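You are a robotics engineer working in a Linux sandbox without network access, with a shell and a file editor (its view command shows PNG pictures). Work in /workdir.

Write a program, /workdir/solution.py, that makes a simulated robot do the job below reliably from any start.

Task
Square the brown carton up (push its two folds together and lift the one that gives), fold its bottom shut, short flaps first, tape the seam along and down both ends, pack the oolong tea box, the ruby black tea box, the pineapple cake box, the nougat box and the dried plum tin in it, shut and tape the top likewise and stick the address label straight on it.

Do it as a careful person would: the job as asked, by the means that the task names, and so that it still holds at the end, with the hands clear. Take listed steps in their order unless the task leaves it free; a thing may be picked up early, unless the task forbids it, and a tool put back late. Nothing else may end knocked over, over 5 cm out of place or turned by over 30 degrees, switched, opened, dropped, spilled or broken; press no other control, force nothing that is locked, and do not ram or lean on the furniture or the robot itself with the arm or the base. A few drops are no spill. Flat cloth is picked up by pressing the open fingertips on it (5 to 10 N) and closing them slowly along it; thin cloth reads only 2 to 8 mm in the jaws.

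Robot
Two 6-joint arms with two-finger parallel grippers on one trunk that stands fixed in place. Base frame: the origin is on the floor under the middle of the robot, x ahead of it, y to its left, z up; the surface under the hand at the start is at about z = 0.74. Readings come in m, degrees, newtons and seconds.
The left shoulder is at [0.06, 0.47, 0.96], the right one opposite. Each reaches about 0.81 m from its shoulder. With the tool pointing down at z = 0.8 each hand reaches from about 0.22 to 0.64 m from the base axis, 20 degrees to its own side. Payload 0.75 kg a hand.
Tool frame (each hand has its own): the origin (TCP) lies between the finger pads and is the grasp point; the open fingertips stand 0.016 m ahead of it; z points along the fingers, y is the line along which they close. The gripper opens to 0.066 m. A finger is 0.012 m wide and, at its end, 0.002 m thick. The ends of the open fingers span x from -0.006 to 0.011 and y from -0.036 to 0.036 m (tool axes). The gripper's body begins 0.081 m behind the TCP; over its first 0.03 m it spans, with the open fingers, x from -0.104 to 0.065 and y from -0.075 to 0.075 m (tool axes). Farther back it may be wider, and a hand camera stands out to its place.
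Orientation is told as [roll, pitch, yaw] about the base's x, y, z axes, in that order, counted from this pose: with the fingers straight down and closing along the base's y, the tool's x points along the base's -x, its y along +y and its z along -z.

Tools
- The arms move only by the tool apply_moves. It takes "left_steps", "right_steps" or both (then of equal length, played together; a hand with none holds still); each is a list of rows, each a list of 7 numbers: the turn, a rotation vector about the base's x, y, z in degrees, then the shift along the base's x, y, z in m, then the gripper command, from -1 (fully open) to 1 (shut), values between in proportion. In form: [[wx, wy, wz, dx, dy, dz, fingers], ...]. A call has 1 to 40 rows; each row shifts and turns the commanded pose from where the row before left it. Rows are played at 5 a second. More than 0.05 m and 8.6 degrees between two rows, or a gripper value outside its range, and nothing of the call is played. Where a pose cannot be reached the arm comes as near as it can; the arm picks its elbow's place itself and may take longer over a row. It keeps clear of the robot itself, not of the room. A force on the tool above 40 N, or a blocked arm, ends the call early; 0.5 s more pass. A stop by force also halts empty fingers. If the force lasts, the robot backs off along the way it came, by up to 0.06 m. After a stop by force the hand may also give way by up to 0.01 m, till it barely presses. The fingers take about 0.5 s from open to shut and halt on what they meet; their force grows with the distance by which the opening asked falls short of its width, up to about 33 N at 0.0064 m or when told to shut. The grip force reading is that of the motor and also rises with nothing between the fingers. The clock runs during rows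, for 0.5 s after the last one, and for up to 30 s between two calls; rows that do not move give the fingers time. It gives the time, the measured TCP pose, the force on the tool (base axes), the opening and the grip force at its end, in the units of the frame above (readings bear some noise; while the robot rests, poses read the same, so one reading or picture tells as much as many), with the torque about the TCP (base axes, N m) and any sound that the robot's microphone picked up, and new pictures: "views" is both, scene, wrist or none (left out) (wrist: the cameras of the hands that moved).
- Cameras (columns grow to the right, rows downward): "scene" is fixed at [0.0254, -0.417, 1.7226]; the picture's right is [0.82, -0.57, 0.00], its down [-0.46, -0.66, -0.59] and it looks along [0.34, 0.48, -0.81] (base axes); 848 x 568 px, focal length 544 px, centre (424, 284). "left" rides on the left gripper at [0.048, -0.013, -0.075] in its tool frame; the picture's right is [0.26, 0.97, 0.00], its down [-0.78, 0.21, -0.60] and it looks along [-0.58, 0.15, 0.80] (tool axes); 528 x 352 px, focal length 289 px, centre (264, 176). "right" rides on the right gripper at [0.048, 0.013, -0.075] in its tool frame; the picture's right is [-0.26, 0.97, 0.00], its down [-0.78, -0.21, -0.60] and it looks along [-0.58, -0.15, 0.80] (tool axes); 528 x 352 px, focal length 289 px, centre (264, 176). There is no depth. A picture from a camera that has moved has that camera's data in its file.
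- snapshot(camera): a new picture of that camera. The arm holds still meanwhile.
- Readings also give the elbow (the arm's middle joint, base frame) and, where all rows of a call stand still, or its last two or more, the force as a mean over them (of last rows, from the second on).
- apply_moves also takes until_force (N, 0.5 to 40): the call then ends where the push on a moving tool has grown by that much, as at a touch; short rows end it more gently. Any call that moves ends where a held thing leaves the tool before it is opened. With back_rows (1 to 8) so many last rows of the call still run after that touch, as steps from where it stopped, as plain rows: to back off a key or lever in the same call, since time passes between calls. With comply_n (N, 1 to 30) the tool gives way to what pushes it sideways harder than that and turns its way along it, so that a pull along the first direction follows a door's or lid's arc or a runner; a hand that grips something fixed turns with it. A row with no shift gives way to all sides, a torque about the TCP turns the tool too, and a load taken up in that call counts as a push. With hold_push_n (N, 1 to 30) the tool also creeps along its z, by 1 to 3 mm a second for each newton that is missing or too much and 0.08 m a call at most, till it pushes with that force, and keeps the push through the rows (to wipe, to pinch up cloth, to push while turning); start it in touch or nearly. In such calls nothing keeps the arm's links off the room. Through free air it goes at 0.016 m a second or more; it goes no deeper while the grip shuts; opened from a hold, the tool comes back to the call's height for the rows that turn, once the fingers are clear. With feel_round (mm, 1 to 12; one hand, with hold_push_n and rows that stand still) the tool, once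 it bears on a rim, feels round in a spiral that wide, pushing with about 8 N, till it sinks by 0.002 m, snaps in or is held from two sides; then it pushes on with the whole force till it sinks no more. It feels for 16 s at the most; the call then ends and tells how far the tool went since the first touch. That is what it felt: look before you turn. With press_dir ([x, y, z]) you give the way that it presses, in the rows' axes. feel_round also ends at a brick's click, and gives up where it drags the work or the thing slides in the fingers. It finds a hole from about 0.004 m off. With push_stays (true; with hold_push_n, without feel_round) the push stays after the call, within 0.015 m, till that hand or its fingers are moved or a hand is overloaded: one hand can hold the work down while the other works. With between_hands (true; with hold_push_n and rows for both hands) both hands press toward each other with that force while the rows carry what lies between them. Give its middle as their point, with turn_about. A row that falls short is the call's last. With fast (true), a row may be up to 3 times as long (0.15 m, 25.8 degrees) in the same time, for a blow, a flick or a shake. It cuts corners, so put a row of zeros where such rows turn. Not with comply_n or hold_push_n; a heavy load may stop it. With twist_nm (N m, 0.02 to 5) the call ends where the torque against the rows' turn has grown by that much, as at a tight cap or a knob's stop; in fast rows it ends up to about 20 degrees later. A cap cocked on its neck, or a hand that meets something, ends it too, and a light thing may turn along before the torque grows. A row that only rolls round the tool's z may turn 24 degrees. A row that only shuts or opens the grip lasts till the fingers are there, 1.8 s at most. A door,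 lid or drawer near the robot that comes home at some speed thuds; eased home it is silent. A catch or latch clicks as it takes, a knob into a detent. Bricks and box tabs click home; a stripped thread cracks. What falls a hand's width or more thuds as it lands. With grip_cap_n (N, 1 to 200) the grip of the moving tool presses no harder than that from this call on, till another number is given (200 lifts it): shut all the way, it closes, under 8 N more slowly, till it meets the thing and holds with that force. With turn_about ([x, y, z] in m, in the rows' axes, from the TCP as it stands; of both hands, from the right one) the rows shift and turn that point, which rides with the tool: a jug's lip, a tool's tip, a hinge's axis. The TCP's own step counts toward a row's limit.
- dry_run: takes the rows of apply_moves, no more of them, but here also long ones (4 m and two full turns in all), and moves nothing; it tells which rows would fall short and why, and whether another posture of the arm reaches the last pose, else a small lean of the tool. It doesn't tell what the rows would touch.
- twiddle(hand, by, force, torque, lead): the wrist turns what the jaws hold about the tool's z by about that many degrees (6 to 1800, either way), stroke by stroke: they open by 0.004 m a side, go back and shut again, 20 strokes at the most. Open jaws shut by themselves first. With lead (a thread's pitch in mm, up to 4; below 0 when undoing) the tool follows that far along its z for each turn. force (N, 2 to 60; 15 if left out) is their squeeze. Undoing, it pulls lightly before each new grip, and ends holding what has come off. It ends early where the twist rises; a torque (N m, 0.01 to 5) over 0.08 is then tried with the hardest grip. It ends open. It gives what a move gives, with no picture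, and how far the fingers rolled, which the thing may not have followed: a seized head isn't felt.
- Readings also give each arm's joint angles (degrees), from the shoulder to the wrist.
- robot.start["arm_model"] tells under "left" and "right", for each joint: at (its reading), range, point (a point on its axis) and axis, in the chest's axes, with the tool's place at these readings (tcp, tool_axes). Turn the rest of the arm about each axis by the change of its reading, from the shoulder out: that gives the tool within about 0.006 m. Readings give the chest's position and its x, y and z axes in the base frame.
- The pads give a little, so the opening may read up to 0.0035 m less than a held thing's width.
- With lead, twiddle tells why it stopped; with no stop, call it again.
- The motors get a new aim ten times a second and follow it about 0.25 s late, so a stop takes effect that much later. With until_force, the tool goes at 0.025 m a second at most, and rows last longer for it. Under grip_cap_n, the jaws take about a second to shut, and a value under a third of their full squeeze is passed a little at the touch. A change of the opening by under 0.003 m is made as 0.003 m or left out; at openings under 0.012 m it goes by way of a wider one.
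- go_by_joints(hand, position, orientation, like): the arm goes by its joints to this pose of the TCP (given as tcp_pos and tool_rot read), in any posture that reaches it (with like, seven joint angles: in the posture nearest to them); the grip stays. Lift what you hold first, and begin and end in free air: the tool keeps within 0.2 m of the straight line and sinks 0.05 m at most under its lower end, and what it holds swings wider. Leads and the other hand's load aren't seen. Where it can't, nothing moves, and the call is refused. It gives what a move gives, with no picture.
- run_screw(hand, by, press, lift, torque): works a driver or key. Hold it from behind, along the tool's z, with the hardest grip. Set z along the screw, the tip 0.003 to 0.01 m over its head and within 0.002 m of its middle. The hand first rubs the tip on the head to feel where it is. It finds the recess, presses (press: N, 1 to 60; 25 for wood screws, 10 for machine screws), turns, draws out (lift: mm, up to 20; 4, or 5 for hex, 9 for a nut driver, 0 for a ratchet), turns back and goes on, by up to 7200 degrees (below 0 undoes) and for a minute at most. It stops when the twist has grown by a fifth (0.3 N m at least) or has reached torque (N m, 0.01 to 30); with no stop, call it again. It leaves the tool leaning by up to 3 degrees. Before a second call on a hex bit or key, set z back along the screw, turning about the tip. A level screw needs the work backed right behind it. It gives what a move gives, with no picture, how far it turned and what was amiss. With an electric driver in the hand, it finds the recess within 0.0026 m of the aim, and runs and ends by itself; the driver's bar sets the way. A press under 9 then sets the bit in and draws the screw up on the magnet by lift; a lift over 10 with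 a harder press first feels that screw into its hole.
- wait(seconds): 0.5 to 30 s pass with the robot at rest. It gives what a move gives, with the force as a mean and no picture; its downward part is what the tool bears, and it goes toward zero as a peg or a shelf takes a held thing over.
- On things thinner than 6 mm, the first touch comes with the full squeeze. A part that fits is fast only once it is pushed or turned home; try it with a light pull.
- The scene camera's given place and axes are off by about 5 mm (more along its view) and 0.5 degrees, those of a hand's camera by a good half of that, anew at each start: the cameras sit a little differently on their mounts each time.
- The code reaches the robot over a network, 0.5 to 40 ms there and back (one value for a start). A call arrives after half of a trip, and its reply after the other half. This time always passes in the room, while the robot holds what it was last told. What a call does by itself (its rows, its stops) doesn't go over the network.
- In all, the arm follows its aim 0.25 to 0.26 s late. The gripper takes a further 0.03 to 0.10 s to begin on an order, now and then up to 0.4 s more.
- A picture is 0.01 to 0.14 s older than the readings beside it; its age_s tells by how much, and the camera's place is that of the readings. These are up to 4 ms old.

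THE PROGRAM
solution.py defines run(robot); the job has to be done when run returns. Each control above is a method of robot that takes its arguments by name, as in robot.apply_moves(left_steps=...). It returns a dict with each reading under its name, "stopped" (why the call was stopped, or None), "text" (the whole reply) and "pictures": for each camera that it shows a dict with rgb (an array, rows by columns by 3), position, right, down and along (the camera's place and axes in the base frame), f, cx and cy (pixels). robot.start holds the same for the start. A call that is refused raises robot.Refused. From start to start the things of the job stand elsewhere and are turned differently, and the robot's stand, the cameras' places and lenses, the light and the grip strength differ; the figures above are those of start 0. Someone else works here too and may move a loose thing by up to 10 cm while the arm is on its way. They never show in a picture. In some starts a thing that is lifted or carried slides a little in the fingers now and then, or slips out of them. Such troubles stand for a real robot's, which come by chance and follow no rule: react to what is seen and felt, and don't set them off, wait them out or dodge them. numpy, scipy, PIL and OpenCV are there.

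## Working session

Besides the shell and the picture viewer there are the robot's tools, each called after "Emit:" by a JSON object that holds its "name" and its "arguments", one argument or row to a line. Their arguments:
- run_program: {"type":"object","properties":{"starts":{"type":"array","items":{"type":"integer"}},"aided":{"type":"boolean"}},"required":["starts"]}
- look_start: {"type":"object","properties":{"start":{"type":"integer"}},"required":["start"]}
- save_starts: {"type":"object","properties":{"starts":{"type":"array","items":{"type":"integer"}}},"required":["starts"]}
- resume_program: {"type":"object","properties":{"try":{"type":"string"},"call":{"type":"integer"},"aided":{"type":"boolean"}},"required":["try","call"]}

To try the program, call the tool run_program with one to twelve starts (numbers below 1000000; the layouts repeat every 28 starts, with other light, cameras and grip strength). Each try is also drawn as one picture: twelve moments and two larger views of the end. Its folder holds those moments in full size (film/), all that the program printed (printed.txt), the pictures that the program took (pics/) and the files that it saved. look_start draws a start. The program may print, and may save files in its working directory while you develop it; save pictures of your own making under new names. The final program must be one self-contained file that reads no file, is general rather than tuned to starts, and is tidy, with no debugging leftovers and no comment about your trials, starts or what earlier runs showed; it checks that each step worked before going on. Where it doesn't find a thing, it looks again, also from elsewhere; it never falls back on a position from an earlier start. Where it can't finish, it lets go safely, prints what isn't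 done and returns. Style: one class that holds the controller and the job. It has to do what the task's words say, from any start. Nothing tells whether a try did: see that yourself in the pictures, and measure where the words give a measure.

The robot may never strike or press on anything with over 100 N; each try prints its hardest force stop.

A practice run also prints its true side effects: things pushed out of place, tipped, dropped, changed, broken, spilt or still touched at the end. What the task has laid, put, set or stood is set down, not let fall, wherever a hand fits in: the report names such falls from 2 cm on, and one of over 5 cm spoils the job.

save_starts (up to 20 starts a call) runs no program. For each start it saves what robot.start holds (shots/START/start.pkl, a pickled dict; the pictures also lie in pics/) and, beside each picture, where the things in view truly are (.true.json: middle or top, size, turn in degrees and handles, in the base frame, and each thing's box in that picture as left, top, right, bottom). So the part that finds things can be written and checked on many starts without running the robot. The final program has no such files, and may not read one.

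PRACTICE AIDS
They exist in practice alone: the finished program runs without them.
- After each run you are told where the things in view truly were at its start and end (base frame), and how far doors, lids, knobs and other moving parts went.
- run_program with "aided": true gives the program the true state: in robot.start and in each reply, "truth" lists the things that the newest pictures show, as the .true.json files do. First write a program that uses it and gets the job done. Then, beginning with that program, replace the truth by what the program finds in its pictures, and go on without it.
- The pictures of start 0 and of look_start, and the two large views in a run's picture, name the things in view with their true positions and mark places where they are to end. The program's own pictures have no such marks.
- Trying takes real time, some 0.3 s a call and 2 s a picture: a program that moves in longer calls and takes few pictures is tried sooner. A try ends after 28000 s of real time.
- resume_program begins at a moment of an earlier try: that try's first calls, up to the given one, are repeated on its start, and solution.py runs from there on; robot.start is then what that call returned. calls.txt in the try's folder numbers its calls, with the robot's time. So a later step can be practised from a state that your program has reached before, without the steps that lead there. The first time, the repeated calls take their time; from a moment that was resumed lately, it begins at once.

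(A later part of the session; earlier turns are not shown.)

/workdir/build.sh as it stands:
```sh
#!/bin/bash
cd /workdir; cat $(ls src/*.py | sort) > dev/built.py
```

```bash
cd /workdir; cat src/c_ctl.py src/b_vision.py
```

```text
class Job:
    """The controller and the job. Poses are true ones; the joints' zero errors are taken out here."""

    def __init__(self, robot):
        self.robot = robot
        self.reading = robot.start
        self.zero = {hand: np.zeros(6) for hand in HANDS}
        self.trim = {hand: np.zeros(6) for hand in HANDS}
        self.heading = {hand: np.zeros(6) for hand in HANDS}
        self.opening = {hand: OPEN for hand in HANDS}
        self.sent = {hand: self.read_pose(hand) for hand in HANDS}
        self.plan = {hand: self.joints(hand) for hand in HANDS}
        self.mount, self.gains, self.heard, self.adrift = {}, {}, [], set(HANDS)
        self.load, self.origin, self.label_place, self.height_errors = dict.fromkeys(HANDS), {}, None, []
        self.legs = self.bent = self.tacked = self.gun_used = False

    # ------------------------------------------------------------------ motion

    def call(self, name, **arguments):
        try:
            reply = getattr(self.robot, name)(**arguments)
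        except self.robot.Refused as refusal:
            raise Trouble(str(refusal)) from refusal
        if "time_s" in reply:
            self.reading = reply
            self.heard += re.findall(r"\w+", "".join(re.findall(r"heard:(.*)", reply["text"])))
        return reply

    @staticmethod
    def joint_signs(hand):
        return MIRROR if hand == "left" else np.ones(6)

    def read_pose(self, hand):
        rotation = Rotation.from_euler("xyz", self.reading[hand + "_tool_rot"], degrees=True)
        return pose(self.reading[hand + "_tcp_pos"], rotation.as_matrix() @ DOWN[:3, :3])

    def joints(self, hand):
        rough = np.delete(self.reading[hand + "_joint angles"], 2) * self.joint_signs(hand)
        fine = follow(hand, rough, [self.read_pose(hand)])[0][0]
        return (fine if np.abs(fine - rough).max() < 1 else rough) + self.zero[hand]

    def where(self, hand):
        return forward(hand, self.joints(hand))

    def aim(self, hand):
        return forward(hand, self.plan[hand])

    def lag(self, hand):
        return self.where(hand)[:3, 3] - self.aim(hand)[:3, 3]

    def width(self, hand):
        return self.reading[hand + "_gripper_width"]

    def command(self, hand, q, previous):
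        """The pose to ask for so that the soft, rubbing joints come to rest at the angles q."""
        moving = np.abs(q - previous) > 0.01
        self.heading[hand] = np.where(moving, np.sign(q - previous), self.heading[hand])
        torque = gravity_torques(hand, q)
        lead = self.heading[hand] * (FRICTION + FRICTION_PER_NM * np.abs(torque)) - SAG_PER_NM * torque
        return forward(hand, q - self.zero[hand] + lead + self.trim[hand])

    def pressing(self, hand, T, force):
        """The pose to go to so that the fingers' end, held back at T, presses with this force."""
        q = follow(hand, self.plan[hand], subdivide(self.aim(hand), [T]))[0][-1]
        _, axes, points = links(hand, q)
        return forward(hand, q + YIELD_PER_NM * (np.cross(axes, apply(T, 0.016 * Z) - points) @ force))

    def move(self, left=None, right=None, speed=0.12, spin=30.0, dwell=0, **options):
        """Takes the hands through their poses in step."""
        goals = {hand: [g] if isinstance(g, np.ndarray) else list(g)
                 for hand, g in zip(HANDS, (left, right)) if g is not None}
        paths = {hand: [self.aim(hand)] for hand in goals}
        for leg in range(max(map(len, goals.values()))):
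            starts = {hand: path[-1] for hand, path in paths.items()}
            steps = {hand: difference(starts[hand], g[min(leg, len(g) - 1)]) for hand, g in goals.items()}
            seconds = max(max(np.linalg.norm(s[:3]) / spin, np.linalg.norm(s[3:]) / speed) for s in steps.values())
            n = int(5 * seconds) + 1
            for hand, path in paths.items():
                path += [advanced(starts[hand], steps[hand] * k / n) for k in range(1, n + 1)]
        angles = {}
        for hand, path in paths.items():
            angles[hand], room = follow(hand, self.plan[hand], path[1:])
            if room < -3:
                raise Trouble(f"the {hand} hand cannot reach")
            angles[hand] += angles[hand][-1:] * dwell
        self.play(angles, **options)

    def play(self, angles, **options):
        """Plays joint angles as rows, splitting what is too long for one row."""
        marks = {hand: [(self.sent[hand], self.plan[hand])] for hand in angles}
        for row in zip(*angles.values()):
            row = {hand: (marks[hand][-1][1], q) for hand, q in zip(angles, row)}
            for part in np.linspace(0, 1, 2 + int(max(np.abs(b - a).max() for a, b in row.values()) / 12))[1:]:
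                ends = {hand: a + part * (b - a) for hand, (a, b) in row.items()}
                starts = {hand: marks[hand][-1] for hand in row}
                steps = {hand: difference(starts[hand][0], self.command(hand, q, starts[hand][1]))
                         for hand, q in ends.items()}
                n = 1 + int(max(max(np.linalg.norm(s[:3]) / 8.4, np.linalg.norm(s[3:]) / 0.049) for s in steps.values()))
                for hand, q in ends.items():
                    marks[hand] += [(advanced(starts[hand][0], steps[hand] * k / n), q) for k in range(1, n + 1)]
        for first in range(0, len(next(iter(marks.values()))) - 1, 40):
            parts = {hand: m[first:first + 41] for hand, m in marks.items()}
            rows = {hand + "_steps": [[*difference(a[0], b[0]).tolist(), 1 - 2 * self.opening[hand] / OPEN]
                                      for a, b in zip(part, part[1:])] for hand, part in parts.items()}
            reply = self.call("apply_moves", **rows, **options)
            for hand, part in parts.items():
                self.sent[hand], self.plan[hand] = part[-1]
                if f"({hand} hand): the held thing left" in (reply["stopped"] or ""):
                    self.load[hand] = None
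            short = {hand for hand in parts if f"{hand} hand out of reach" in reply["text"]}
            self.adrift |= short
            astray = [hand for hand in parts if np.abs(self.joints(hand) - self.plan[hand]).max() > 40
                      or hand in short and np.linalg.norm(self.lag(hand)) > 0.03]
            if reply["stopped"] or astray:
                for hand in parts:
                    self.sent[hand], self.plan[hand] = self.read_pose(hand), self.joints(hand)
                raise Trouble(reply["stopped"] or f"the {astray[0]} hand is out of reach")

    def settle(self, *hands, at=(0, 0, 0), within=0.002):
        """Trims the commands until this point of hands in free air rests where it is meant to."""
        for _ in range(3):
            off = [hand for hand in hands if np.linalg.norm(apply(self.where(hand), at) - apply(self.aim(hand), at)) > within]
            if not off:
                return
            for hand in off:
                error = np.clip(self.plan[hand] - self.joints(hand), -2, 2)
                lagging = (error * self.heading[hand] >= 0) | (np.abs(error) < 0.1)
                self.trim[hand] = self.trim[hand] + np.where(lagging, error, 0.5 * error)
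                self.heading[hand] = np.where(lagging, self.heading[hand], np.sign(error))
            self.play({hand: [self.plan[hand]] for hand in off})
            hands = [hand for hand in hands if hand not in self.adrift]

    def descend(self, hand, T, depth):
        """Lowers the open fingers to T, and makes sure on the way, at this much short of it, that nothing is in their way."""
        self.move(**{hand: T @ shift(z=-depth)}, speed=0.05)
        if self.lag(hand)[2] > 0.008:
            raise Trouble("the fingers came down on something")
        self.move(**{hand: T}, speed=0.05)

    def touch_down(self, poses):
        """Lowers the fingers until they meet the table, about at these poses. Returns how much higher they meet it."""
        falling = poses
        for height in (*np.arange(0.008, -0.006, -0.0015), *np.arange(-0.0075, -0.015, -0.002)):
            self.move(**{hand: shift(z=height) @ T for hand, T in falling.items()}, speed=0.04)
            falling = {hand: T for hand, T in falling.items() if self.reading[hand + "_force"][2] < 6}
            if not falling:
                break
        return {hand: self.where(hand)[2, 3] - T[2, 3] for hand, T in poses.items()}

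    def jaws(self, left=None, right=None, **options):
        openings = {hand: o for hand, o in zip(HANDS, (left, right)) if o is not None}
        self.opening.update(openings)
        self.play({hand: [self.plan[hand]] * (3 if all(openings.values()) else 8) for hand in openings}, **options)

    def swing(self, hand, q):
        """Goes by the joints to the angles q."""
        self.trim[hand] = np.zeros(6)
        goal = self.command(hand, q, self.plan[hand])
        euler = Rotation.from_matrix(goal[:3, :3] @ DOWN[:3, :3].T).as_euler("xyz", degrees=True)
        self.call("go_by_joints", hand=hand, position=goal[:3, 3].tolist(), orientation=euler.tolist(),
                  like=np.insert(q * self.joint_signs(hand), 2, 0).tolist())
        self.sent[hand], self.plan[hand] = goal, q
        self.adrift.discard(hand)

    def refresh(self, hand):
        """Drops the trim of a hand in free air, and makes its command known again if a row was cut short."""
        self.trim[hand] = np.zeros(6)
        if hand in self.adrift:
            with contextlib.suppress(Trouble):
                self.swing(hand, self.plan[hand])

    def glide(self, left=None, right=None, **options):
        """Takes the arms evenly to these joint angles (the right arm's are given as the left one's mirror image)."""
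        goals = {hand: mirrored(hand, q) for hand, q in zip(HANDS, (left, right)) if q is not None}
        n = 2 + int(max(np.abs(q - self.plan[hand]).max() for hand, q in goals.items()) / 8)
        self.play({hand: [*np.linspace(self.plan[hand], q, n)[1:], q, q] for hand, q in goals.items()}, **options)

    def travel(self, left=None, right=None):
        """Takes the hands through free air to their paths' first poses, in postures that suit the rest."""
        straight = {}
        for hand, path in zip(HANDS, (left, right)):
            if path is not None:
                self.refresh(hand)
                q, most = best_posture(hand, path)
                if room_along(hand, self.plan[hand], path) > min(6, most - 1):
                    straight[hand] = path[0]
                    continue
                try:
                    self.swing(hand, q)
                except Trouble:
                    self.swing(hand, mirrored(hand, REST))
                    self.swing(hand, np.r_[mirrored(hand, REST)[:3], q[3:]])
                    self.glide(**{hand: mirrored(hand, q)})
        if straight:
            self.move(**straight, speed=0.2, spin=38)

    def park(self, *hands):
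        self.travel(**{hand: [forward(hand, mirrored(hand, REST))] for hand in hands})

    def withdraw(self, hands=HANDS):
        """Lets go of the carton, lifts the hands with what they carry, and takes up their commands anew."""
        for hand in hands:
            with contextlib.suppress(Trouble):
                if not self.load[hand] and self.opening[hand] == 0 and self.width(hand) > 0.0008:
                    self.jaws(**{hand: min(self.width(hand) + 0.012, OPEN)})
        for hand in hands:
            T, q = self.aim(hand), self.plan[hand]
            back = T if self.load[hand] or T[2, 2] < -0.8 else T @ shift(z=-0.05)
            rise = max(0.02, (1.12 if self.load[hand] == "tape gun" else 1.02) - back[2, 3])
            ways = [[start, pose(part * rise * Z - inward * bearing(q[0], 0)) @ start]
                    for part in (1, 0.7, 0.4) for inward in (0, 0.04, 0.08) for start in (back, T)]
            with contextlib.suppress(Trouble):
                self.move(**{hand: easiest(hand, ways, list, q)}, speed=0.08)
            with contextlib.suppress(Trouble):
                self.swing(hand, self.plan[hand] - (0, 3 + 130 * max(0, 1 - self.aim(hand)[2, 3]), 0, 0, 0, 0))

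    # ------------------------------------------------------------------ seeing

    def view(self, camera):
        picture = self.call("snapshot", camera=camera)["pictures"][camera]
        if camera not in self.mount:
            carrier = self.read_pose(camera) if camera in HANDS else pose()
            self.mount[camera] = inverse(carrier) @ camera_pose(picture)
        view = dict(camera=camera, rgb=balanced(picture["rgb"], self.gains.get(camera, np.ones(3))), f=picture["f"],
                    pose=self.mount[camera], centre=vec(picture["cx"], picture["cy"]) - 0.5)
        if camera in HANDS:
            view.update(joints=self.joints(camera), pose=self.where(camera) @ self.mount[camera])
        return view

    def survey(self):
        self.glide(REST, REST)
        views = []
        for k in range(len(SURVEY)):
            self.glide(SURVEY[k], SURVEY[k ^ 1])
            views += [self.view(hand) for hand in HANDS]
        self.glide(REST, REST)
        return views + [self.view("scene")]

    def calibrate(self, views):
        """Finds the joints' zero errors and the cameras' true places from pictures of the room."""
        def unpack(errors):
            parts = errors.reshape(5, 6)
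            return (dict(zip(HANDS, parts[3:])),
                    {name: advanced(self.mount[name], e) for name, e in zip((*HANDS, "scene"), parts)})

        def cameras(errors):
            zero, mount = unpack(errors)
            return [forward(v["camera"], v["joints"] + zero[v["camera"]]) @ mount[v["camera"]]
                    if "joints" in v else mount["scene"] for v in views]

        errors = bundle(views, cameras, SPREAD)
        gains = {camera: balance([view for view in views if view["camera"] == camera]) for camera in self.mount}
        for view, T in zip(views, cameras(errors)):
            view.update(pose=T, rgb=balanced(view["rgb"], gains[view["camera"]]))
        self.gains = {camera: self.gains.get(camera, 1) * gain for camera, gain in gains.items()}
        zero, self.mount = unpack(errors)
        for hand in HANDS:
            self.zero[hand], self.plan[hand] = self.zero[hand] + zero[hand], self.plan[hand] + zero[hand]

    def watching(self, hand, target, distance, pitch, swerve=0):
        """A pose from which the hand's camera sees the target clear of the fingers."""
        azimuth = np.degrees(np.arctan2(target[1] - 0.47 * SIDE[hand], target[0] - 0.06)) + swerve
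        along, right = bearing(azimuth, pitch - 10), bearing(azimuth + 90, 0)
        camera = pose(target - distance * bearing(azimuth, pitch), np.column_stack([right, np.cross(along, right), along]))
        return camera @ inverse(self.mount[hand])

    def looks(self, target, hands=HANDS, distance=0.45):
        """Yields more and more views of the target, from ever new places. The right hand keeps out of the scene's view."""
        views = []
        for pitch, swerve, more in ((54, 0, 0), (64, 25, -0.03), (48, -25, 0.03)):
            poses = {}
            for hand, back in itertools.product(hands, (2, 1, 0)):
                aside = swerve if hand == "left" else 25 - swerve
                path = [self.watching(hand, target, distance + more + 0.03 * back, pitch - 7 * back, aside)]
                if best_posture(hand, path)[1] > 3:
                    poses[hand] = path
            if poses:
                self.opening.update({hand: OPEN for hand in poses if not self.load[hand]})
                self.travel(**poses)
                self.jaws(**{hand: self.opening[hand] for hand in poses})
            views = views + [self.view(camera) for camera in (*poses, "scene")]
            yield views

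    def locate(self, name, looks, colours, shape, guess, spread, within=0.003, least=0.5):
        """Fits the shape to views, taking further ones until it fits well and its first values are certain."""
        for more, views in enumerate(looks):
            for widen in (1, 2.5, 5)[:2 + more]:
                near, far = (fit(views, colours, shape, guess, widen * np.array(spread), search) for search in (False, True))
                values, share, doubt = far if far[1] > near[1] + 0.05 or near[1] <= least else near
                if share > least and doubt[:2].max() < within:
                    return values
        raise Trouble(f"the {name} is not to be seen")

    def approach(self, place, hovering, see):
        """Hovers by a thing and looks again, until it lies where it was last seen. Returns its pose."""
        for _ in range(4):
            poses = hovering(place)
            self.move(**poses)
            self.settle(*poses)
            before, place = place, see([[self.view(camera) for camera in (*poses, "scene")]], place)
            if np.linalg.norm(difference(before, place)[3:]) < 0.008:
                return place
            self.move(**{hand: shift(z=0.03) @ T for hand, T in poses.items()})
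        raise Trouble("the thing does not stay where it is seen")

# ---------------------------------------------------------------------- cameras
# A view is a dict: rgb, pose (camera to base), f and centre (pixels).


def camera_pose(picture):
    axes = np.column_stack([picture["right"], picture["down"], picture["along"]])
    return pose(picture["position"], Rotation.from_matrix(axes).as_matrix())


def project(view, points):
    """Pixels of points, and their depth."""
    local = apply(inverse(view["pose"]), points)
    return view["centre"] + view["f"] * local[..., :2] / np.maximum(local[..., 2:], 0.01), local[..., 2]


def sight(view, pixels):
    """Directions in which pixels look."""
    flat = (np.asarray(pixels, float) - view["centre"]) / view["f"]
    return unit(np.concatenate([flat, np.ones_like(flat[..., :1])], -1) @ view["pose"][:3, :3].T)


def feature_tracks(views):
    """Features seen in three or more views: each sighting's view, feature and pixel."""
    sift, pixels, marks = cv2.SIFT_create(1500, contrastThreshold=0.02), [], []
    for view in views:
        lit = cv2.dilate(view["rgb"].max(2), np.ones((9, 9))) > 90
        keys, found = sift.detectAndCompute(cv2.cvtColor(view["rgb"], cv2.COLOR_RGB2GRAY), np.uint8(lit))
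        pixels.append(np.array([key.pt for key in keys]) - 0.25)
        marks.append(np.sqrt(found / found.sum(1, keepdims=True)))
    first, pairs = np.cumsum([0] + [len(p) for p in pixels]), []
    for i, j in itertools.combinations(range(len(views)), 2):
        likeness = marks[i] @ marks[j].T
        a, b = np.arange(len(likeness)), likeness.argmax(1)
        second, best = np.partition(likeness, -2, 1)[:, -2:].T
        across = unit(np.cross(sight(views[i], pixels[i]), views[j]["pose"][:3, 3] - views[i]["pose"][:3, 3]))
        keep = ((likeness.argmax(0)[b] == a) & (1 - best < 0.6 * (1 - second))
                & (np.abs((across * sight(views[j], pixels[j][b])).sum(1)) < 0.2)
                & (np.linalg.norm(pixels[i] - pixels[j][b], axis=1) > 6))
        a, b = a[keep], b[keep]
        if len(a) >= 12:
            flat = [(pixels[k][n] - views[k]["centre"]) / views[k]["f"] for k, n in ((i, a), (j, b))]
            agree = cv2.findEssentialMat(*flat, np.eye(3), cv2.RANSAC, 0.999, 0.0035)[1]
            if agree is not None and agree.sum() >= 12:
                pairs.append(np.c_[first[i] + a, first[j] + b][agree.ravel() > 0])
    if not pairs:
        raise Trouble("the cameras find nothing to calibrate on")
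    pairs = np.concatenate(pairs)
    graph = sparse.coo_matrix((np.ones(len(pairs)), tuple(pairs.T)), shape=(first[-1], first[-1]))
    feature = sparse.csgraph.connected_components(graph, directed=False)[1]
    keep = np.bincount(feature)[feature] >= 3
    seen_in = np.repeat(np.arange(len(views)), np.diff(first))
    return seen_in[keep], np.unique(feature[keep], return_inverse=True)[1], np.concatenate(pixels)[keep]


def bundle(views, cameras, spread):
    """Bundle adjustment of the errors (zero, give or take `spread`) that `cameras` turns into the views' poses."""
    seen_in, feature, pixels = feature_tracks(views)
    f = np.array([view["f"] for view in views])[seen_in, None]
    flat = (pixels - np.array([view["centre"] for view in views])[seen_in]) / f
    n, errors = len(views), np.zeros(len(spread))
    per_feature = sparse.csr_matrix((np.ones(len(feature)), (feature, np.arange(len(feature)))))
    play = np.tile([0.08, 0.08, 0.08, 0.0006, 0.0006, 0.0006], n)
    wobble, poses = np.zeros(6 * n), cameras(errors)
    basis = np.array([np.concatenate([difference(a, b) for a, b in zip(poses, cameras(0.1 * step))])
                      for step in np.diag(spread)]).T / 0.1
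    basis = np.c_[basis, np.diag(play)]
    for scale in (30, 30, 20, 15, 10, 7, 5, 3, 2, 1.5, 1, 1, 0.8, 0.8, 0.8, 0.8):
        poses = np.array([advanced(T, w) for T, w in zip(cameras(errors), wobble.reshape(n, 6))])[seen_in]
        axes, eyes = poses[:, :3, :3], poses[:, :3, 3]
        if scale == 30:
            rays = unit(np.einsum("nij,nj->ni", axes, np.c_[flat, np.ones(len(flat))]))
            off = np.eye(3) - rays[:, :, None] * rays[:, None, :]
            points = np.linalg.solve((per_feature @ off.reshape(-1, 9)).reshape(-1, 3, 3) + 1e-6 * np.eye(3),
                                     (per_feature @ np.einsum("nij,nj->ni", off, eyes))[..., None])[..., 0]
        offset = points[feature] - eyes
        local = np.einsum("nji,nj->ni", axes, offset)
        depth = np.maximum(local[:, 2:], 0.05)
        miss = (local[:, :2] / depth - flat) * f
        weight = (local[:, 2:] > 0.15) / scale / (1 + (miss ** 2).sum(1, keepdims=True) / scale ** 2)
        by_point = axes.transpose(0, 2, 1)[:, :2] - (local[:, :2] / depth)[:, :, None] * axes[:, None, :, 2]
        by_point *= (weight * f / depth)[:, :, None]
        by_view = np.zeros((len(feature), 2, n, 6))
        by_view[np.arange(len(feature)), :, seen_in] = np.dstack(
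            [np.radians(np.cross(by_point, offset[:, None])), -by_point])
        rows = np.dstack([by_view.reshape(-1, 2, 6 * n), (weight * miss)[:, :, None]])
        mixed = (per_feature @ (by_point.transpose(0, 2, 1) @ rows).reshape(len(rows), -1)).reshape(len(points), 3, -1)
        own = (per_feature @ (by_point.transpose(0, 2, 1) @ by_point).reshape(-1, 9)).reshape(-1, 3, 3)
        solved = np.linalg.solve(own + np.eye(3) * (10 + 1e-5 * np.einsum("nii->n", own))[:, None, None], mixed)
        normal = np.tensordot(rows, rows, ((0, 1), (0, 1))) - np.tensordot(mixed, solved, ((0, 1), (0, 1)))
        step = -np.linalg.solve(basis.T @ normal[:-1, :-1] @ basis + np.eye(basis.shape[1]),
                                basis.T @ normal[:-1, -1] + np.r_[errors / spread, wobble / play])
        points -= solved @ np.r_[basis @ step, 1]
        errors, wobble = errors + spread * step[:len(spread)], wobble + play * step[len(spread):]
    return errors
```

```bash
cd /workdir; cat src/e_fold.py
```

```text
    # ------------------------------------------------------------------ the job: folding the flaps

    def holding(self, x=0.0, height=0.0, azimuth=-90):
        """The left hand's pose with a fingertip on each long flap."""
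        return self.box @ tip((x, 0.06, self.top() + height), bearing(azimuth, 28), -Z)

    def wedging(self, x=0.0, y=0.0, z=0.0):
        """The left hand's pose, or so far from it, with a fingertip on the right short flap and a finger's back on the left one."""
        return self.box @ shift(0.04 + x, y - 0.017, self.top() - 0.032 + z) @ turn(Y, -12) @ tip((0, 0, 0), bearing(-90, 65), -X)

    def fold_short_flaps(self):
        """Folds both short flaps in at once. The left hand stays on them."""
        def short(hand, inward, height, lean):
            point = (0, SIDE[hand] * (HALF_LENGTH - inward), self.top() + height)
            return self.box @ tip(point, bearing(-90 * SIDE[hand], 90 - lean), -X)

        sweep = [(-0.085, 0.114, 45), (-0.085, 0.014, 45), (-0.045, 0.026, 45), (-0.01, 0.046, 30), (0.03, 0.046, 22),
                 (0.04, 0.019, 22), (0.04, -0.018, 22), (0.036, -0.046, 22)]
        paths = {hand: [short(hand, *stop) for stop in sweep] for hand in HANDS}
        self.opening.update(left=0, right=0)
        self.travel(**paths)
        self.move(**{hand: paths[hand][1] for hand in HANDS})
        self.settle(*HANDS)
        self.move(**{hand: paths[hand][2:] for hand in HANDS}, speed=0.06, dwell=5)
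        self.move([short("left", 0.04, -0.006, 22), short("left", 0.04, 0.054, 15)],
                  [short("right", 0.04, -0.018, 30), short("right", 0.04, -0.018, 48)])
        self.opening["left"] = OPEN
        self.move(left=self.wedging(y=0.015, z=0.075))
        self.move(left=[self.wedging(y=0.015, z=0.03), self.wedging()], speed=0.05)
        self.move(right=[short("right", 0, 0.024, 50), short("right", -0.04, 0.064, 50)])

    def bending(self, hand, angle, out=0.0, down=0.0):
        """The pose that pinches a long flap from its end: the back one for the left hand, the front one for the right."""
        side = SIDE[hand]
        hinge = self.box @ shift(x=side * (HALF_WIDTH + CARD / 2), z=self.top() - 0.0025 - down) @ turn(Y, -side * angle)
        return hinge @ tool((0, side * (0.096 + out), 0.056), bearing(-90 * side, 17), side * Z)

    def bend_flap(self, hand, start, end):
        """Takes a long flap between the open fingers, raises it if it is spread, pinches it and bends it in."""
        upright = self.bending(hand, max(start, 0))
        path = [pose(self.bending(hand, start, out)[:3, 3], upright[:3, :3]) for out in (0.06, 0)] + [upright]
        path += [self.bending(hand, angle, down=0.003) for angle in np.linspace(max(start, 0), end, 9)]
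        self.opening[hand] = 0.045 if start > -15 else OPEN
        self.travel(**{hand: path + [self.bending(hand, 76)]})
        self.move(**{hand: path[1:3]}, speed=0.07)
        self.jaws(**{hand: 0}, grip_cap_n=200)
        if not 0.0008 < self.width(hand) < 0.012:
            raise Trouble("the fingers missed a long flap")
        self.move(**{hand: path[3:]}, speed=0.05, dwell=3)

    def fold_long_flaps(self):
        """Bends the long flaps in with a pinch, as the light carton would slide off a push. The left hand stays on them."""
        def pushing(angle, y=0.0):
            x, z = HALF_WIDTH + CARD - OPEN / 2 - 0.058 * sin(angle), 0.004 + 0.058 * cos(angle)
            return self.box @ shift(y=y) @ inverse(self.box) @ self.holding(x, z, -98)

        bent = 76 if self.legs else 63
        self.bend_flap("right", self.flaps[0], 36)
        self.move(left=[self.wedging(0.015, 0.005, 0.03), self.wedging(0.01, 0.04, 0.12), self.wedging(0.01, 0.16, 0.12)])
        self.move(right=[self.bending("right", angle, down=0.003) for angle in (52, bent)], speed=0.05)
        self.bend_flap("left", self.flaps[2], 78)
        self.move(left=[self.bending("left", angle) for angle in (58, 38)], speed=0.06)
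        self.jaws(left=0.04)
        self.move(left=self.bending("left", 30, 0.06))
        self.opening["left"] = OPEN
        self.move(left=[pushing(-5, 0.09), pushing(-5)])
        self.move(left=[*map(pushing, (15, 32, 48)), self.holding(0, 0.032), self.holding(0, 0.005 + 0.045 * cos(bent))], speed=0.05)
        self.jaws(right=0.008)
        self.move(right=self.bending("right", bent + 2, 0.07), speed=0.06)
        self.move(self.holding(0, -0.008), shift(0, -0.03, 0.08) @ self.bending("right", 45, 0.07), speed=0.08)

    def fold(self):
        """Folds the flaps shut, or presses them down again where they have only sprung back. The left hand stays on them."""
        if self.bent:
            self.see_carton(loose=40)
        self.free_right_hand()
        if self.bent and self.flaps.min() > 38:
            self.opening["left"] = OPEN
            self.travel(left=[self.holding(0, 0.09), self.holding(0, -0.008)])
            self.move(left=self.holding(0, -0.008), speed=0.05)
        else:
            self.bent = True
            self.fold_short_flaps()
            self.fold_long_flaps()
        self.flaps, self.covered = np.full(4, 90.0), np.zeros(3, bool)
        views = next(self.looks(vec(*self.box[:2, 3], self.top() - 0.03), ["right"]))
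        self.see_carton([views])
        if self.gaping(views[0]):
            raise Trouble("the flaps did not fold shut")

    def gaping(self, view):
        """Whether the view shows a gap in the middle of the carton's shut face."""
        patch = block(np.linspace(-0.045, 0.045, 45), np.linspace(-0.035, 0.02, 12), (self.top(),))
        light = np.log(sample(np.float32(view["rgb"]), project(view, apply(self.box, patch))[0][None])[0] + 10)
        return (np.abs(light - np.median(light, 0)).max(1) > 0.4).mean() > 0.11

    # ------------------------------------------------------------------ the job: taping

    def in_hand(self, swivel=None, play=None):
        """The gun's pose in the right hand. It swivels between the pads, and tilts by the jaws' play."""
        swivel, play = self.swivel if swivel is None else swivel, self.droop if play is None else play
        return turn(Y, -swivel - 90) @ turn(Z, play) @ pose(-GRIP - self.slid)

    def see_gun_in_hand(self):
        """Shows the gun to the cameras, beside the carton, and finds how it sits in the fingers."""
        def shape(p):
            return gun(self.where("right") @ turn(Y, -p[0] - 90) @ turn(Z, p[1]) @ pose(-GRIP - p[2:]))

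        def looks():
            for y, slope in ((-0.21, 45), (-0.19, 35), (-0.23, 55)):
                self.move(right=self.rolling(y, 0.06, slope), dwell=2)
                yield [self.view(camera) for camera in (*HANDS, "scene")]

        if self.width("right") < 0.012:
            self.load["right"] = None
            raise Trouble("the tape gun has slipped out")
        found = self.locate("tape gun in the hand", looks(), ["maroon", "amber"], shape,
                            (self.swivel, self.droop, -0.021, 0.002, 0), (6, 1, 0.004, 0.003, 0.006), within=2, least=0.28)
        self.swivel, self.droop, self.slid = found[0], found[1], found[2:]

    def leaning(self, rest, bank, swivel, height=0.0):
        """The right hand's pose while the gun is raised from its resting pose about its nose; bank 90 is flat."""
        return shift(z=height) @ rest @ turn_about(NOSE, Y, 90 - bank) @ inverse(self.in_hand(swivel))

    def take_gun(self):
        """Grips the lying gun's handle and lets the gun swivel under its weight until it hangs ahead of the fingers."""
        self.free_right_hand()
        self.slid, self.droop, rest = 0.011 * Z, 0.0, self.gun_home
        rest = self.see_gun(self.looks(apply(rest, (-0.16, 0.04, 0)), ["right"], 0.33), rest)
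        self.opening["right"] = 0.046
        self.travel(right=[self.leaning(rest, 90, 90, 0.1), self.leaning(rest, 32, -3)])
        rest = self.approach(rest, lambda T: dict(right=self.leaning(T, 90, 90, 0.06)), self.see_gun)
        self.descend("right", self.leaning(rest, 90, 90), 0.012)
        self.jaws(right=0, grip_cap_n=200)
        if not 0.012 < self.width("right") < 0.028:
            raise Trouble("the fingers missed the tape gun")
        if not self.gun_used:
            self.gun_home, self.gun_used = rest, True
        self.load["right"], self.swivel = "tape gun", -3
        self.move(right=[self.leaning(rest, bank, 1.6 * bank - 54) for bank in (75, 60, 45, 32)], speed=0.08)
        self.move(right=self.leaning(rest, 32, -3, 0.12))
        hanging, tilt = self.aim("right"), 24
        self.swivel, self.droop, self.slid = -28, -0.8, -0.021 * X
        for _ in range(3):
            self.move(right=hanging @ turn(Y, -tilt), spin=20)
            self.see_gun_in_hand()
            if self.swivel < -27.5:
                break
            tilt, self.swivel = tilt + self.swivel + 31, -31

    def put_gun_back(self):
        """Sets the gun's nose on the table, rather too far out than too near, and draws the gun down flat."""
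        if self.tacked and self.box[1, 3] < self.folding_place()[1, 3] - 0.04:
            self.push_box_back()
        self.slid[2], self.swivel = 0.011, self.swivel - 3
        self.move(right=self.leaning(self.gun_home, 15, self.swivel, 0.08))
        self.move(right=[self.leaning(self.gun_home, 15 + 75 * k, self.swivel + (80 - self.swivel) * k, 0.002)
                         for k in np.linspace(0, 1, 6)], speed=0.07)
        self.jaws(right=0.04)
        self.load["right"] = None
        self.move(right=shift(z=0.1) @ self.aim("right"), speed=0.08)

    def free_right_hand(self):
        """Puts the gun back if a trouble has left it in the hand, where it may have shifted."""
        if self.load["right"]:
            with contextlib.suppress(Trouble):
                self.see_gun_in_hand()
        if self.load["right"]:
            self.put_gun_back()

    def rolling(self, y, height, slope, play=None, box=None):
        """The right hand's pose with the roller's axis there over the seam, and the gun's nose sloping down to the left."""
        axes = np.column_stack([bearing(90, slope), bearing(90, slope - 90), X])
        return ((self.box if box is None else box) @ pose((0, y, self.top() + height), axes)
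                @ inverse(self.in_hand(play=play)))

    def roll(self, *stops, speed=0.04):
        """Takes the roller through these stops, and steers it back over the seam at each. The arm flexes with the slope."""
        for stop in stops:
            self.move(right=self.rolling(*stop, box=self.box @ shift(x=self.steer)), speed=speed, spin=12)
            off = (inverse(self.box) @ self.where("right") @ self.in_hand())[0, 3] - self.aside - FLEX * (stop[2] - 45)
            self.steer = np.clip(self.steer - 0.7 * off, self.aside - 0.02, self.aside + 0.02)

    def hover(self, *stops):
        """Takes the roller through free air, and lines it up at the last stop."""
        self.steer, self.heard = self.aside + FLEX * (stops[-1][2] - 45), []
        self.move(right=[self.rolling(*stop, box=self.box @ shift(x=self.steer)) for stop in stops])
        self.settle("right", at=self.in_hand()[:3, 3], within=0.003)

    def behind(self, gap, height=-0.05, box=None):
        """The left hand's pose with both open fingertips at the carton's left end."""
        return (self.box if box is None else box) @ tip((0, END + gap, self.top() + height), bearing(-90, 35), -Z)

    def steadying(self, height):
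        return self.box @ tip((-0.048, 0.06, self.top() + height), bearing(-35, 35), -Z) @ turn(Z, 45) @ shift(y=0.011)

    def slid_to(self, y):
        return placed(self.box[0, 3], y, 0)

    def tape_right_end(self, place, aside):
        """Slides the carton to place between the left hand and the roller, rolls down its right end and cuts."""
        self.opening["left"], self.aside = OPEN, aside - 0.006
        self.travel(left=[self.behind(0.04, 0.04), self.behind(0.025), self.behind(0, box=place)])
        self.move(left=self.behind(0.025))
        self.move(left=self.behind(0), speed=0.04)
        self.roll((-END - 0.02, -0.026, 27, -4), (-SIDING, -0.024, 27, -PLAY), speed=0.02)
        self.box, self.droop = place, -PLAY
        self.move(self.behind(0), self.rolling(-SIDING, -0.024, 27, -PLAY, place @ shift(x=self.steer)), speed=0.05)
        self.roll(*[(-SIDING, height, 27, -PLAY) for height in (-0.002, -0.025, -0.05)], speed=0.02)
        slope = easiest("right", (58, 52, 46), lambda s: [self.rolling(-SIDING, -0.05, s, -PLAY)], self.plan["right"])
        self.roll((-SIDING - 0.002, -0.05, slope, -PLAY), (-END - 0.03, -0.04, 42, -PLAY))
        self.move([self.behind(0.025), self.behind(0.04, 0.06)],
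                  [self.rolling(-END - 0.04, -0.02, 40), self.rolling(-0.21, 0.06, 45)], speed=0.08)

    def tack(self):
        """Tapes from the middle to the right end while the left hand holds the flaps shut. The tape rips as it goes down."""
        for self.aside in (-0.003, -0.012, 0.006, -0.02, 0.014):
            self.hover((0, 0.04, 48))
            self.roll((0.005, DECK, 48, PLAY), (-0.025, DECK, 44, PLAY), (-0.07, DECK + 0.003, 32, PLAY))
            if self.heard.count("rip") > 1:
                self.tacked = True
                self.roll((-END - 0.014, DECK + 0.005, 27, PLAY), (-END - 0.034, -0.024, 27, -3), speed=0.02)
                self.move(left=self.holding(0, 0.04))
                self.tape_right_end(self.box, self.aside)
                return
            self.move(right=[self.rolling(-0.09, 0.035, 36), self.rolling(-0.21, 0.06, 45)], speed=0.06)
            self.see_gun_in_hand()
        raise Trouble("the tape does not take on the seam")

    def push_box(self):
        """Pushes the shut carton to the right, until the gun reaches its left end."""
        place = easiest("right", [self.slid_to(y) for y in np.arange(-0.04, -0.17, -0.005)], lambda box: [
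            self.rolling(END, -0.042, 78, PLAY, box), self.rolling(END + 0.04, 0.05, 45, box=box)])
        if place[1, 3] < self.box[1, 3] - 0.01:
            self.opening["left"] = OPEN
            self.travel(left=[self.behind(0.04, 0.06), self.behind(0.004, box=place)])
            self.move(self.behind(0.025), self.rolling(-0.21, 0.06, 45, box=place))
            self.move(left=[self.behind(0.006), self.behind(0.004, box=place)], speed=0.05)
            self.box = place
            self.move(left=[self.behind(0.025), self.behind(0.04, 0.06)])
            self.see_carton(self.looks(vec(*place[:2, 3], self.top() - 0.03), ["left"]), 6)

    def push_box_back(self):
        """Pushes the carton back to the left with the roller, off the gun's place, and tapes its right end once more."""
        self.aside = -0.003
        self.hover((-0.21, 0.06, 45), (-END - 0.04, 0.02, 32), (-END - 0.036, -0.024, 27))
        self.tape_right_end(self.slid_to(self.folding_place()[1, 3]), self.aside)

    def start_on_left_end(self, aside):
        """Presses the roller on the left end, above its middle, until the tape is heard to take. Returns how far aside that was."""
        way, height = [(0, 0.06, 45), (END + 0.04, 0.05, 45), (END + 0.04, 0, 50)], np.median(self.height_errors) - 0.042
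        for more, up, deeper in ((0, 0, 0), (0.008, 0.004, 0.004), (-0.008, 0.004, 0.004), (0, 0.007, 0.005)):
            self.aside = aside + more - 0.002
            self.hover(*way, (END + 0.038, height + up, 70))
            self.aside, way = self.aside - 0.003, []
            self.roll((SIDING - deeper, height + up, 78, PLAY), speed=0.02)
            if "rip" in self.heard:
                break
        return more

    def strip(self, aside, until):
        """Tapes up the left end, unless that is covered, and along the seam until this place."""
        self.see_gun_in_hand()
        self.push_box()
        self.opening["left"], self.aside = 0.02, aside - 0.002
        self.travel(left=[self.steadying(0.05), self.steadying(0)])
        self.move(left=self.steadying(-0.013), speed=0.03)
        if self.covered[0]:
            self.hover((0, 0.06, 45), (END - 0.006, 0.04, 46))
            self.roll((END - 0.004, DECK, 46, PLAY), (0.08, DECK, 46, PLAY))
        else:
            aside += self.start_on_left_end(aside)
            self.aside = aside - 0.005
            self.roll((SIDING, -0.005, 70, PLAY), (SIDING + 0.004, 0.007, 60, PLAY),
                      (END - 0.008, DECK + 0.007, 50, PLAY), (0.08, DECK, 47, PLAY), speed=0.02)
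        self.aside, self.droop = aside, -2
        self.roll(*[(y, DECK, 43 + 50 * y, PLAY) for y in np.linspace(0.08, until, 4)[1:]])
        self.move(right=[self.rolling(until - 0.005, 0.04, 42), self.rolling(-0.21, 0.06, 45)], speed=0.08)
        self.move(left=self.steadying(0.05))

    def taped(self, views):
        """Where along the left end, the seam and the right end the views show tape."""
        down, along = np.arange(0.006, 0.037, 0.005), np.linspace(-0.104, 0.104, 27)
        found = []
        for normal, line in ((Y, END * Y - down[:, None] * Z), (Z, along[:, None] * Y), (-Y, -END * Y - down[:, None] * Z)):
            points = apply(self.box @ shift(z=self.top()), line[:, None] + vec(-0.012, 0.012, -0.045, 0.045)[:, None] * X)
            found.append(np.zeros(len(line), bool))
            for view in views:
                if unit(view["pose"][:3, 3] - points[0, 0]) @ self.box[:3, :3] @ normal > 0.15:
                    rgb = sample(cv2.GaussianBlur(np.float32(view["rgb"]), (0, 0), 1), project(view, points)[0]) + 1
                    warmth = np.log(rgb[..., 0] / rgb[..., 2])
                    found[-1] |= (warmth[:, :2].min(1) - warmth[:, 2:].max(1) > 0.055) & (warmth[:, 2:].max(1) > 0.25)
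        return found

    def inspect_tape(self, hands):
        """Whether these hands' cameras see tape on the left end, the seam and the right end."""
        views = next(self.looks(apply(self.box, self.top() * Z), hands, 0.38))
        self.see_carton([views], 6)
        self.travel(**{hand: [self.watching(hand, apply(self.box, (0, SIDE[hand] * END, self.top() - 0.02)), 0.27, 38)]
                       for hand in hands})
        return np.array([found.mean() for found in self.taped(views + [self.view(hand) for hand in hands])]) > (0.8, 0.92, 0.8)

    def close(self):
        """Folds the flaps shut and tapes them. Takes up where an earlier go left off."""
        if self.tacked:
            self.see_carton(self.looks(apply(self.box, (self.top() - 0.03) * Z), ["left"]), 6)
        else:
            self.fold()
        self.attempt(self.take_gun, ["right"])
        if not self.tacked:
            self.tack()
        for again, aside in enumerate((-0.003, -0.003, -0.01, 0.004)):
            if not self.covered[:2].all():
                self.strip(aside, 0.06 if self.covered[1] else -END + 0.006 if again else -0.03)
                self.covered |= self.inspect_tape(["left"])
        self.push_box_back()
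        self.put_gun_back()
        self.covered = self.inspect_tape(HANDS)
        if not self.covered.all():
            raise Doubt("the tape is not seen to cover the seam and both ends")
```

```bash
cd /workdir; cat dev/gt2.py; cat dev/simall.sh; cat dev/drv_main.py; cat dev/run.py; cp dev/drv_main.py solution.py; ./build.sh; timeout 300 dev/simall.sh 2 13 4 6 16 23 24 9
```

```text
"""gt2.py part : reruns saved goods matches against the truth"""
import sys,glob,re,importlib;sys.path.insert(0,'/workdir/dev')
from dev import *
import built
part=int(sys.argv[1]);NAME={v[0]:k for k,v in GOODS.items()}
cases=[]
for d in sorted(sum((glob.glob(f'/workdir/runs/{r}_*') for r in ('096','097','105')),[])):
    try: T=open(d+'/out.txt').read()
    except: continue
    seen={}
    for n,c,k,size in re.findall(r'fit(\d+) (green|red|yellow|pink) n(\d) \((.*?)\)',T):
        if tuple(int(x)/1000 for x in size.split(','))==GOODS[NAME[c]][1] and int(k)>1:
            seen[c]=seen.get(c,0)+1
            if seen[c]<=(9 if '105_start114' in d else 2): cases.append((d,int(n),c,seen[c]))
for d,n,c,k in cases[part::2]:
    f=pickle.load(open(f'{d}/fit{n:03d}.pkl','rb'));t=f['truth'].get(NAME[c]);F=f['frame']
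    if not t: continue
    far=abs(F[2,3]-BOARD)<1e-9 and abs(yaw_of(F))<1e-9
    p,tint,q=built.match(f['views'],c,GOODS[NAME[c]][1],(.22,.22,90) if far else (.11,.11,90))
    def err(p):
        G=F@placed(*p);return np.r_[(G[:2,3]-t['centre'][:2])*1000,wrap(yaw_of(G)-t['yaw']-90,180)]
    e,e0=err(p),err(f['p'])
    print(d[14:],n,c,'far' if far else 'near',I(e0),I(e),f'{tint:.2f} {q:.2f}','BAD0'*int(abs(e0[2])>12 or np.hypot(*e0[:2])>14),'BAD1'*int(abs(e[2])>12 or np.hypot(*e[:2])>14),flush=True)
#!/bin/bash
cd /workdir; ./build.sh; L=($@); n=$((${#L[@]}/2))
python3 dev/sim.py ${L[@]:0:$n} > /tmp/a.txt & python3 dev/sim.py ${L[@]:$n} > /tmp/b.txt; wait
cat /tmp/a.txt /tmp/b.txt | sed -E 's/open_out:[0-9]+lgoods\([3-7],rail\) //g; s/dict_values//; s/[a-z_]+:[0-9]+[lr](gun|goods|feeder)\([4-8],cam\) //g' | cut -c1-700
import sys; sys.path.insert(0,'/workdir/dev')
from run import *
def run(robot):
    drive(robot,dict(closed=2,closed2=2,labelled=2))
"""dev harness around the final-style Job"""
import sys,os,pickle,time,glob,traceback
sys.path.insert(0,'/workdir/dev')
import built
from dev import *
built.print=lambda *a:log('#',*a)
_fit=built.fit;_match=built.match
class Rig(Dev):
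    def __init__(s,robot,state=None):
        super().__init__(robot,state);s.quiet=False;built.fit=s.fit;built.match=s.match;s.nf=0
    def fit(s,views,colours,shape,guess,spread,*a,**k):
        t=time.time();p,q,sd=_fit(views,colours,shape,guess,spread,*a,**k);s.nf+=1
        U=np.where(np.array(spread)<.3,1000,1)*np.ones(len(p));U[4:]=np.where(np.array(spread)[4:]<.09,1000,1)
        log(f'   fit{s.nf} {colours[0]} n{len(views)} {I(p*U)} q{q:.2f} sd{I(sd*U)}')
        pickle.dump(dict(views=views if len(views)<15 else views[-9:],colours=colours,parts=shape(p),start=shape(np.array(guess,float)),p=p,guess=guess,spread=spread,truth=s.truth,by=sys._getframe(2).f_code.co_name),open(f'fit{s.nf:03d}.pkl','wb'))
        if s.truth: s.tell()
        return p,q,sd
    def locate(s,name,looks,colours,shape,guess,spread,*a,**k):
        if FAKE:
            next(iter(looks));return np.array(s.robot.answer(s,name,guess),float)
        return super().locate(name,looks,colours,shape,guess,spread,*a,**k)
    def see_goods(s,name,looks,guess,spread,*a,**k):
        if FAKE:
            next(iter(looks))
            if spread[0]<.2: return guess.copy(),GOODS[name][1]
            p=s.robot.answer(s,name,guess);return placed(*p[:2],p[2]*('tin' not in name),BOARD),GOODS[name][1]
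        s.frame=guess;T,size=super().see_goods(name,looks,guess,spread,*a,**k)
        log('     ->',I(apply(T,(0,0,size[2]/2))*1000),round(yaw_of(T)),'guess',I(apply(guess,(0,0,size[2]/2))*1000));return T,size
    def match(s,views,colour,size,spread):
        p,c,q=_match(views,colour,size,spread);s.nf+=1
        log(f'   fit{s.nf} {colour} n{len(views)} {I(vec(*size)*1000)} {I(p*(1000,1000,1,1000))} c{c:.2f} q{q:.2f}');l,w,h=size
        pickle.dump(dict(views=views,colours=[colour],parts=moved(placed(*p),[drum(0,0,l/2,(0,h)) if l==w else block((-l/2,l/2),(-w/2,w/2),(0,h))]),p=p,truth=s.truth,frame=s.frame),open(f'fit{s.nf:03d}.pkl','wb'))
        if s.truth: s.tell()
        return p,c,q
    def view(s,camera):
        if FAKE: return dict(camera=camera)
        return super().view(camera)
    def see_gun_in_hand(s):
        super().see_gun_in_hand()
        if not FAKE and s.truth: s.gin=s.in_hand();log('   in hand',I(s.gin[:3,3]*1000));s.armed=1;s.B=s.box;s.see()
    def taped(s,views):
        if FAKE:
            s.nt=getattr(s,'nt',0)+1
            return np.array(((1,0,0),(1,1,0),(1,1,1))[min(s.nt-1,2) if 'TP' in os.environ else 2])[:,None]
        r=super().taped(views);log('   taped',*[''.join('.#'[int(x)] for x in a) for a in r]);s.nt=getattr(s,'nt',0)+1
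        pickle.dump(dict(views=views,box=s.box,legs=s.legs),open(f'taped{s.nt}.pkl','wb'));return r
    def gaping(s,view):
        if FAKE: return False
        r=super().gaping(view);log('   gaping',r);return r
    def put_gun_back(s):
        s.armed=0;super().put_gun_back()
    def tell(s):
        c=s.call;s.call=lambda *a,**k:None
        try: s.see()
        finally: del s.call
    def move(s,*a,**k):
        fr=sys._getframe(1)
        try: super().move(*a,**k)
        finally:
            if s.verbose and not FAKE and fr.f_code.co_name!='travel':
                s.st(f'{fr.f_code.co_name}',[h for h in HANDS if k.get(h) is not None])
                if s.verbose>1: s.B=getattr(s,'box',None);s.see(pic=s.verbose>2)
    def swing(s,h,q):
        if FAKE: s.robot.notes.append(f'swing {h[0]} {sys._getframe(2).f_code.co_name}')
        elif s.verbose: log('  swing',h,I(q))
        super().swing(h,q)
NAMES='ready opened stood square closed turned spread oolong ruby pineapple nougat dried closed2 labelled'.split()
def _fold(s):
    if s.__dict__.pop('skipfold',0): return
    Job.fold(s);s.skipfold=1;s.save('folded' if s.legs else 'folded2');del s.skipfold
Rig.fold=_fold
def _withdraw(s,hands=HANDS):
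    e=sys.exc_info()[1]
    if e: log('#   line',[x.lineno for x in traceback.extract_tb(e.__traceback__) if 'built' in x.filename])
    if not FAKE: s.see(pic=True)
    Job.withdraw(s,hands)
Rig.withdraw=_withdraw
def drive(robot,verbose=1,until=None,hook=None):
    """resumes after the last saved step"""
    b=None;done=-1
    if robot.start['time_s']>1:
        f=find(robot);b=Rig(robot,f);name=f.split('/st_')[1];done=NAMES.index({'folded':'square','folded2':'dried'}.get(name,name))
    b=b or Rig(robot)
    if hook: hook(b)
    for k,(n,f) in enumerate(zip(NAMES,b.steps().values())):
        if k<=done: continue
        b.verbose=verbose.get(n,1) if isinstance(verbose,dict) else verbose
        try: b.attempt(f)
        except Exception as e:
            log('FAILED',n,repr(e)[:300],'line',[x.lineno for x in traceback.extract_tb(e.__traceback__) if 'built' in x.filename]);b.see(pic=True)
            if not isinstance(e,Doubt): return b
            b.let_go()
        if b.truth and not FAKE: b.see()
        b.save(n)
        if n==until: break
    return b
2 (470,155) ([28, 40]) 0 915s 410 calls (66,31,124,-163,48,82) quarter_turn:1463rgun(-3,cam) quarter_turn:1464rgun(-3,cam) [] 7 swings 
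13 (420,155) ([33, 40]) -32 921s 410 calls (47,35,118,-48,-55,-60) stand_up:1068lP(6,(297,69,849)) quarter_turn:1463rgun(-7,cam) quarter_turn:1464rgun(-7,cam) [] 8 swings 
4 (470,5) ([44, 40]) -24 909s 410 calls (47,31,127,-36,-55,-69) [] 8 swings 
6 (470,5) ([44, 40]) 0 909s 410 calls (61,29,129,11,-50,-95) go_over:1523l(2,(-19,50,48,-3,109,173)) pick:1534l(2,(-19,55,52,-3,100,173)) pick:1536l(2,(-19,46,71,-3,90,173)) pick:1538l(1,(-19,46,72,-3,88,174)) pick:1539l(1,(-20,47,78,-3,82,174)) pick:1543l(1,(-20,44,78,-3,85,174)) [] 8 swings 
16 (420,205) ([33, 40]) 0 921s 414 calls (65,33,119,-162,45,81) see_lying_carton:899r(4,(49,36,35,6,101,-49)) stand_up:1068lP(6,(297,119,849)) quarter_turn:1463rgun(-7,cam) quarter_turn:1464rgun(-7,cam) quarter_turn:1460rgun(6,stalk) push_box_back:1362rGF(-11,(354,-236,805)) tape_right_end:1322rGF(-10,(354,-232,806)) [] 7 swings 
23 (420,205) ([33, 40]) 16 918s 413 calls (72,36,112,-131,49,60) see_lying_carton:899r(4,(49,36,35,6,101,-49)) open_out:1000rgun(4,finger) open_out:1001rgun(0,finger) open_out:1006rgun(0,finger) stand_up:1068lP(6,(297,119,849)) quarter_turn:1463rgun(-7,cam) quarter_turn:1464rgun(-7,cam) quarter_turn:1460rgun(0,finger) quarter_turn:1462rgun(1,finger) fold_long_flaps:1176rgun(7,rail) fold_long_flaps:1184rgun(7,rail) fold_long_flaps:1185rgun(8,rail) push_box_back:1362rGF(0,(354,-236,805)) tape_right_end:1322rGF(2,(354,-232,806)) [] 6 swings 
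24 (420,155) ([33, 40]) 24 915s 409 calls (74,37,112,-120,54,54) stand_up:1068lP(6,(297,69,849)) quarter_turn:1463rgun(-7,cam) quarter_turn:1464rgun(-7,cam) push_box_back:1362rGF(18,(354,-236,805)) take_label:1643rP(0,(293,-371,826)) take_label:1645rP(5,(299,-378,821)) take_label:1646rP(5,(299,-378,826)) stick_label:1680rP(3,(302,-31,871)) [] 6 swings 
9 (520,155) ([52, 40]) 0 919s 411 calls (61,32,120,12,-45,-96) see_lying_carton:899r(3,(39,36,34,6,102,-49)) inspect_tape:1413l(4,(-60,26,35,0,103,15)) [] 10 swings 
```

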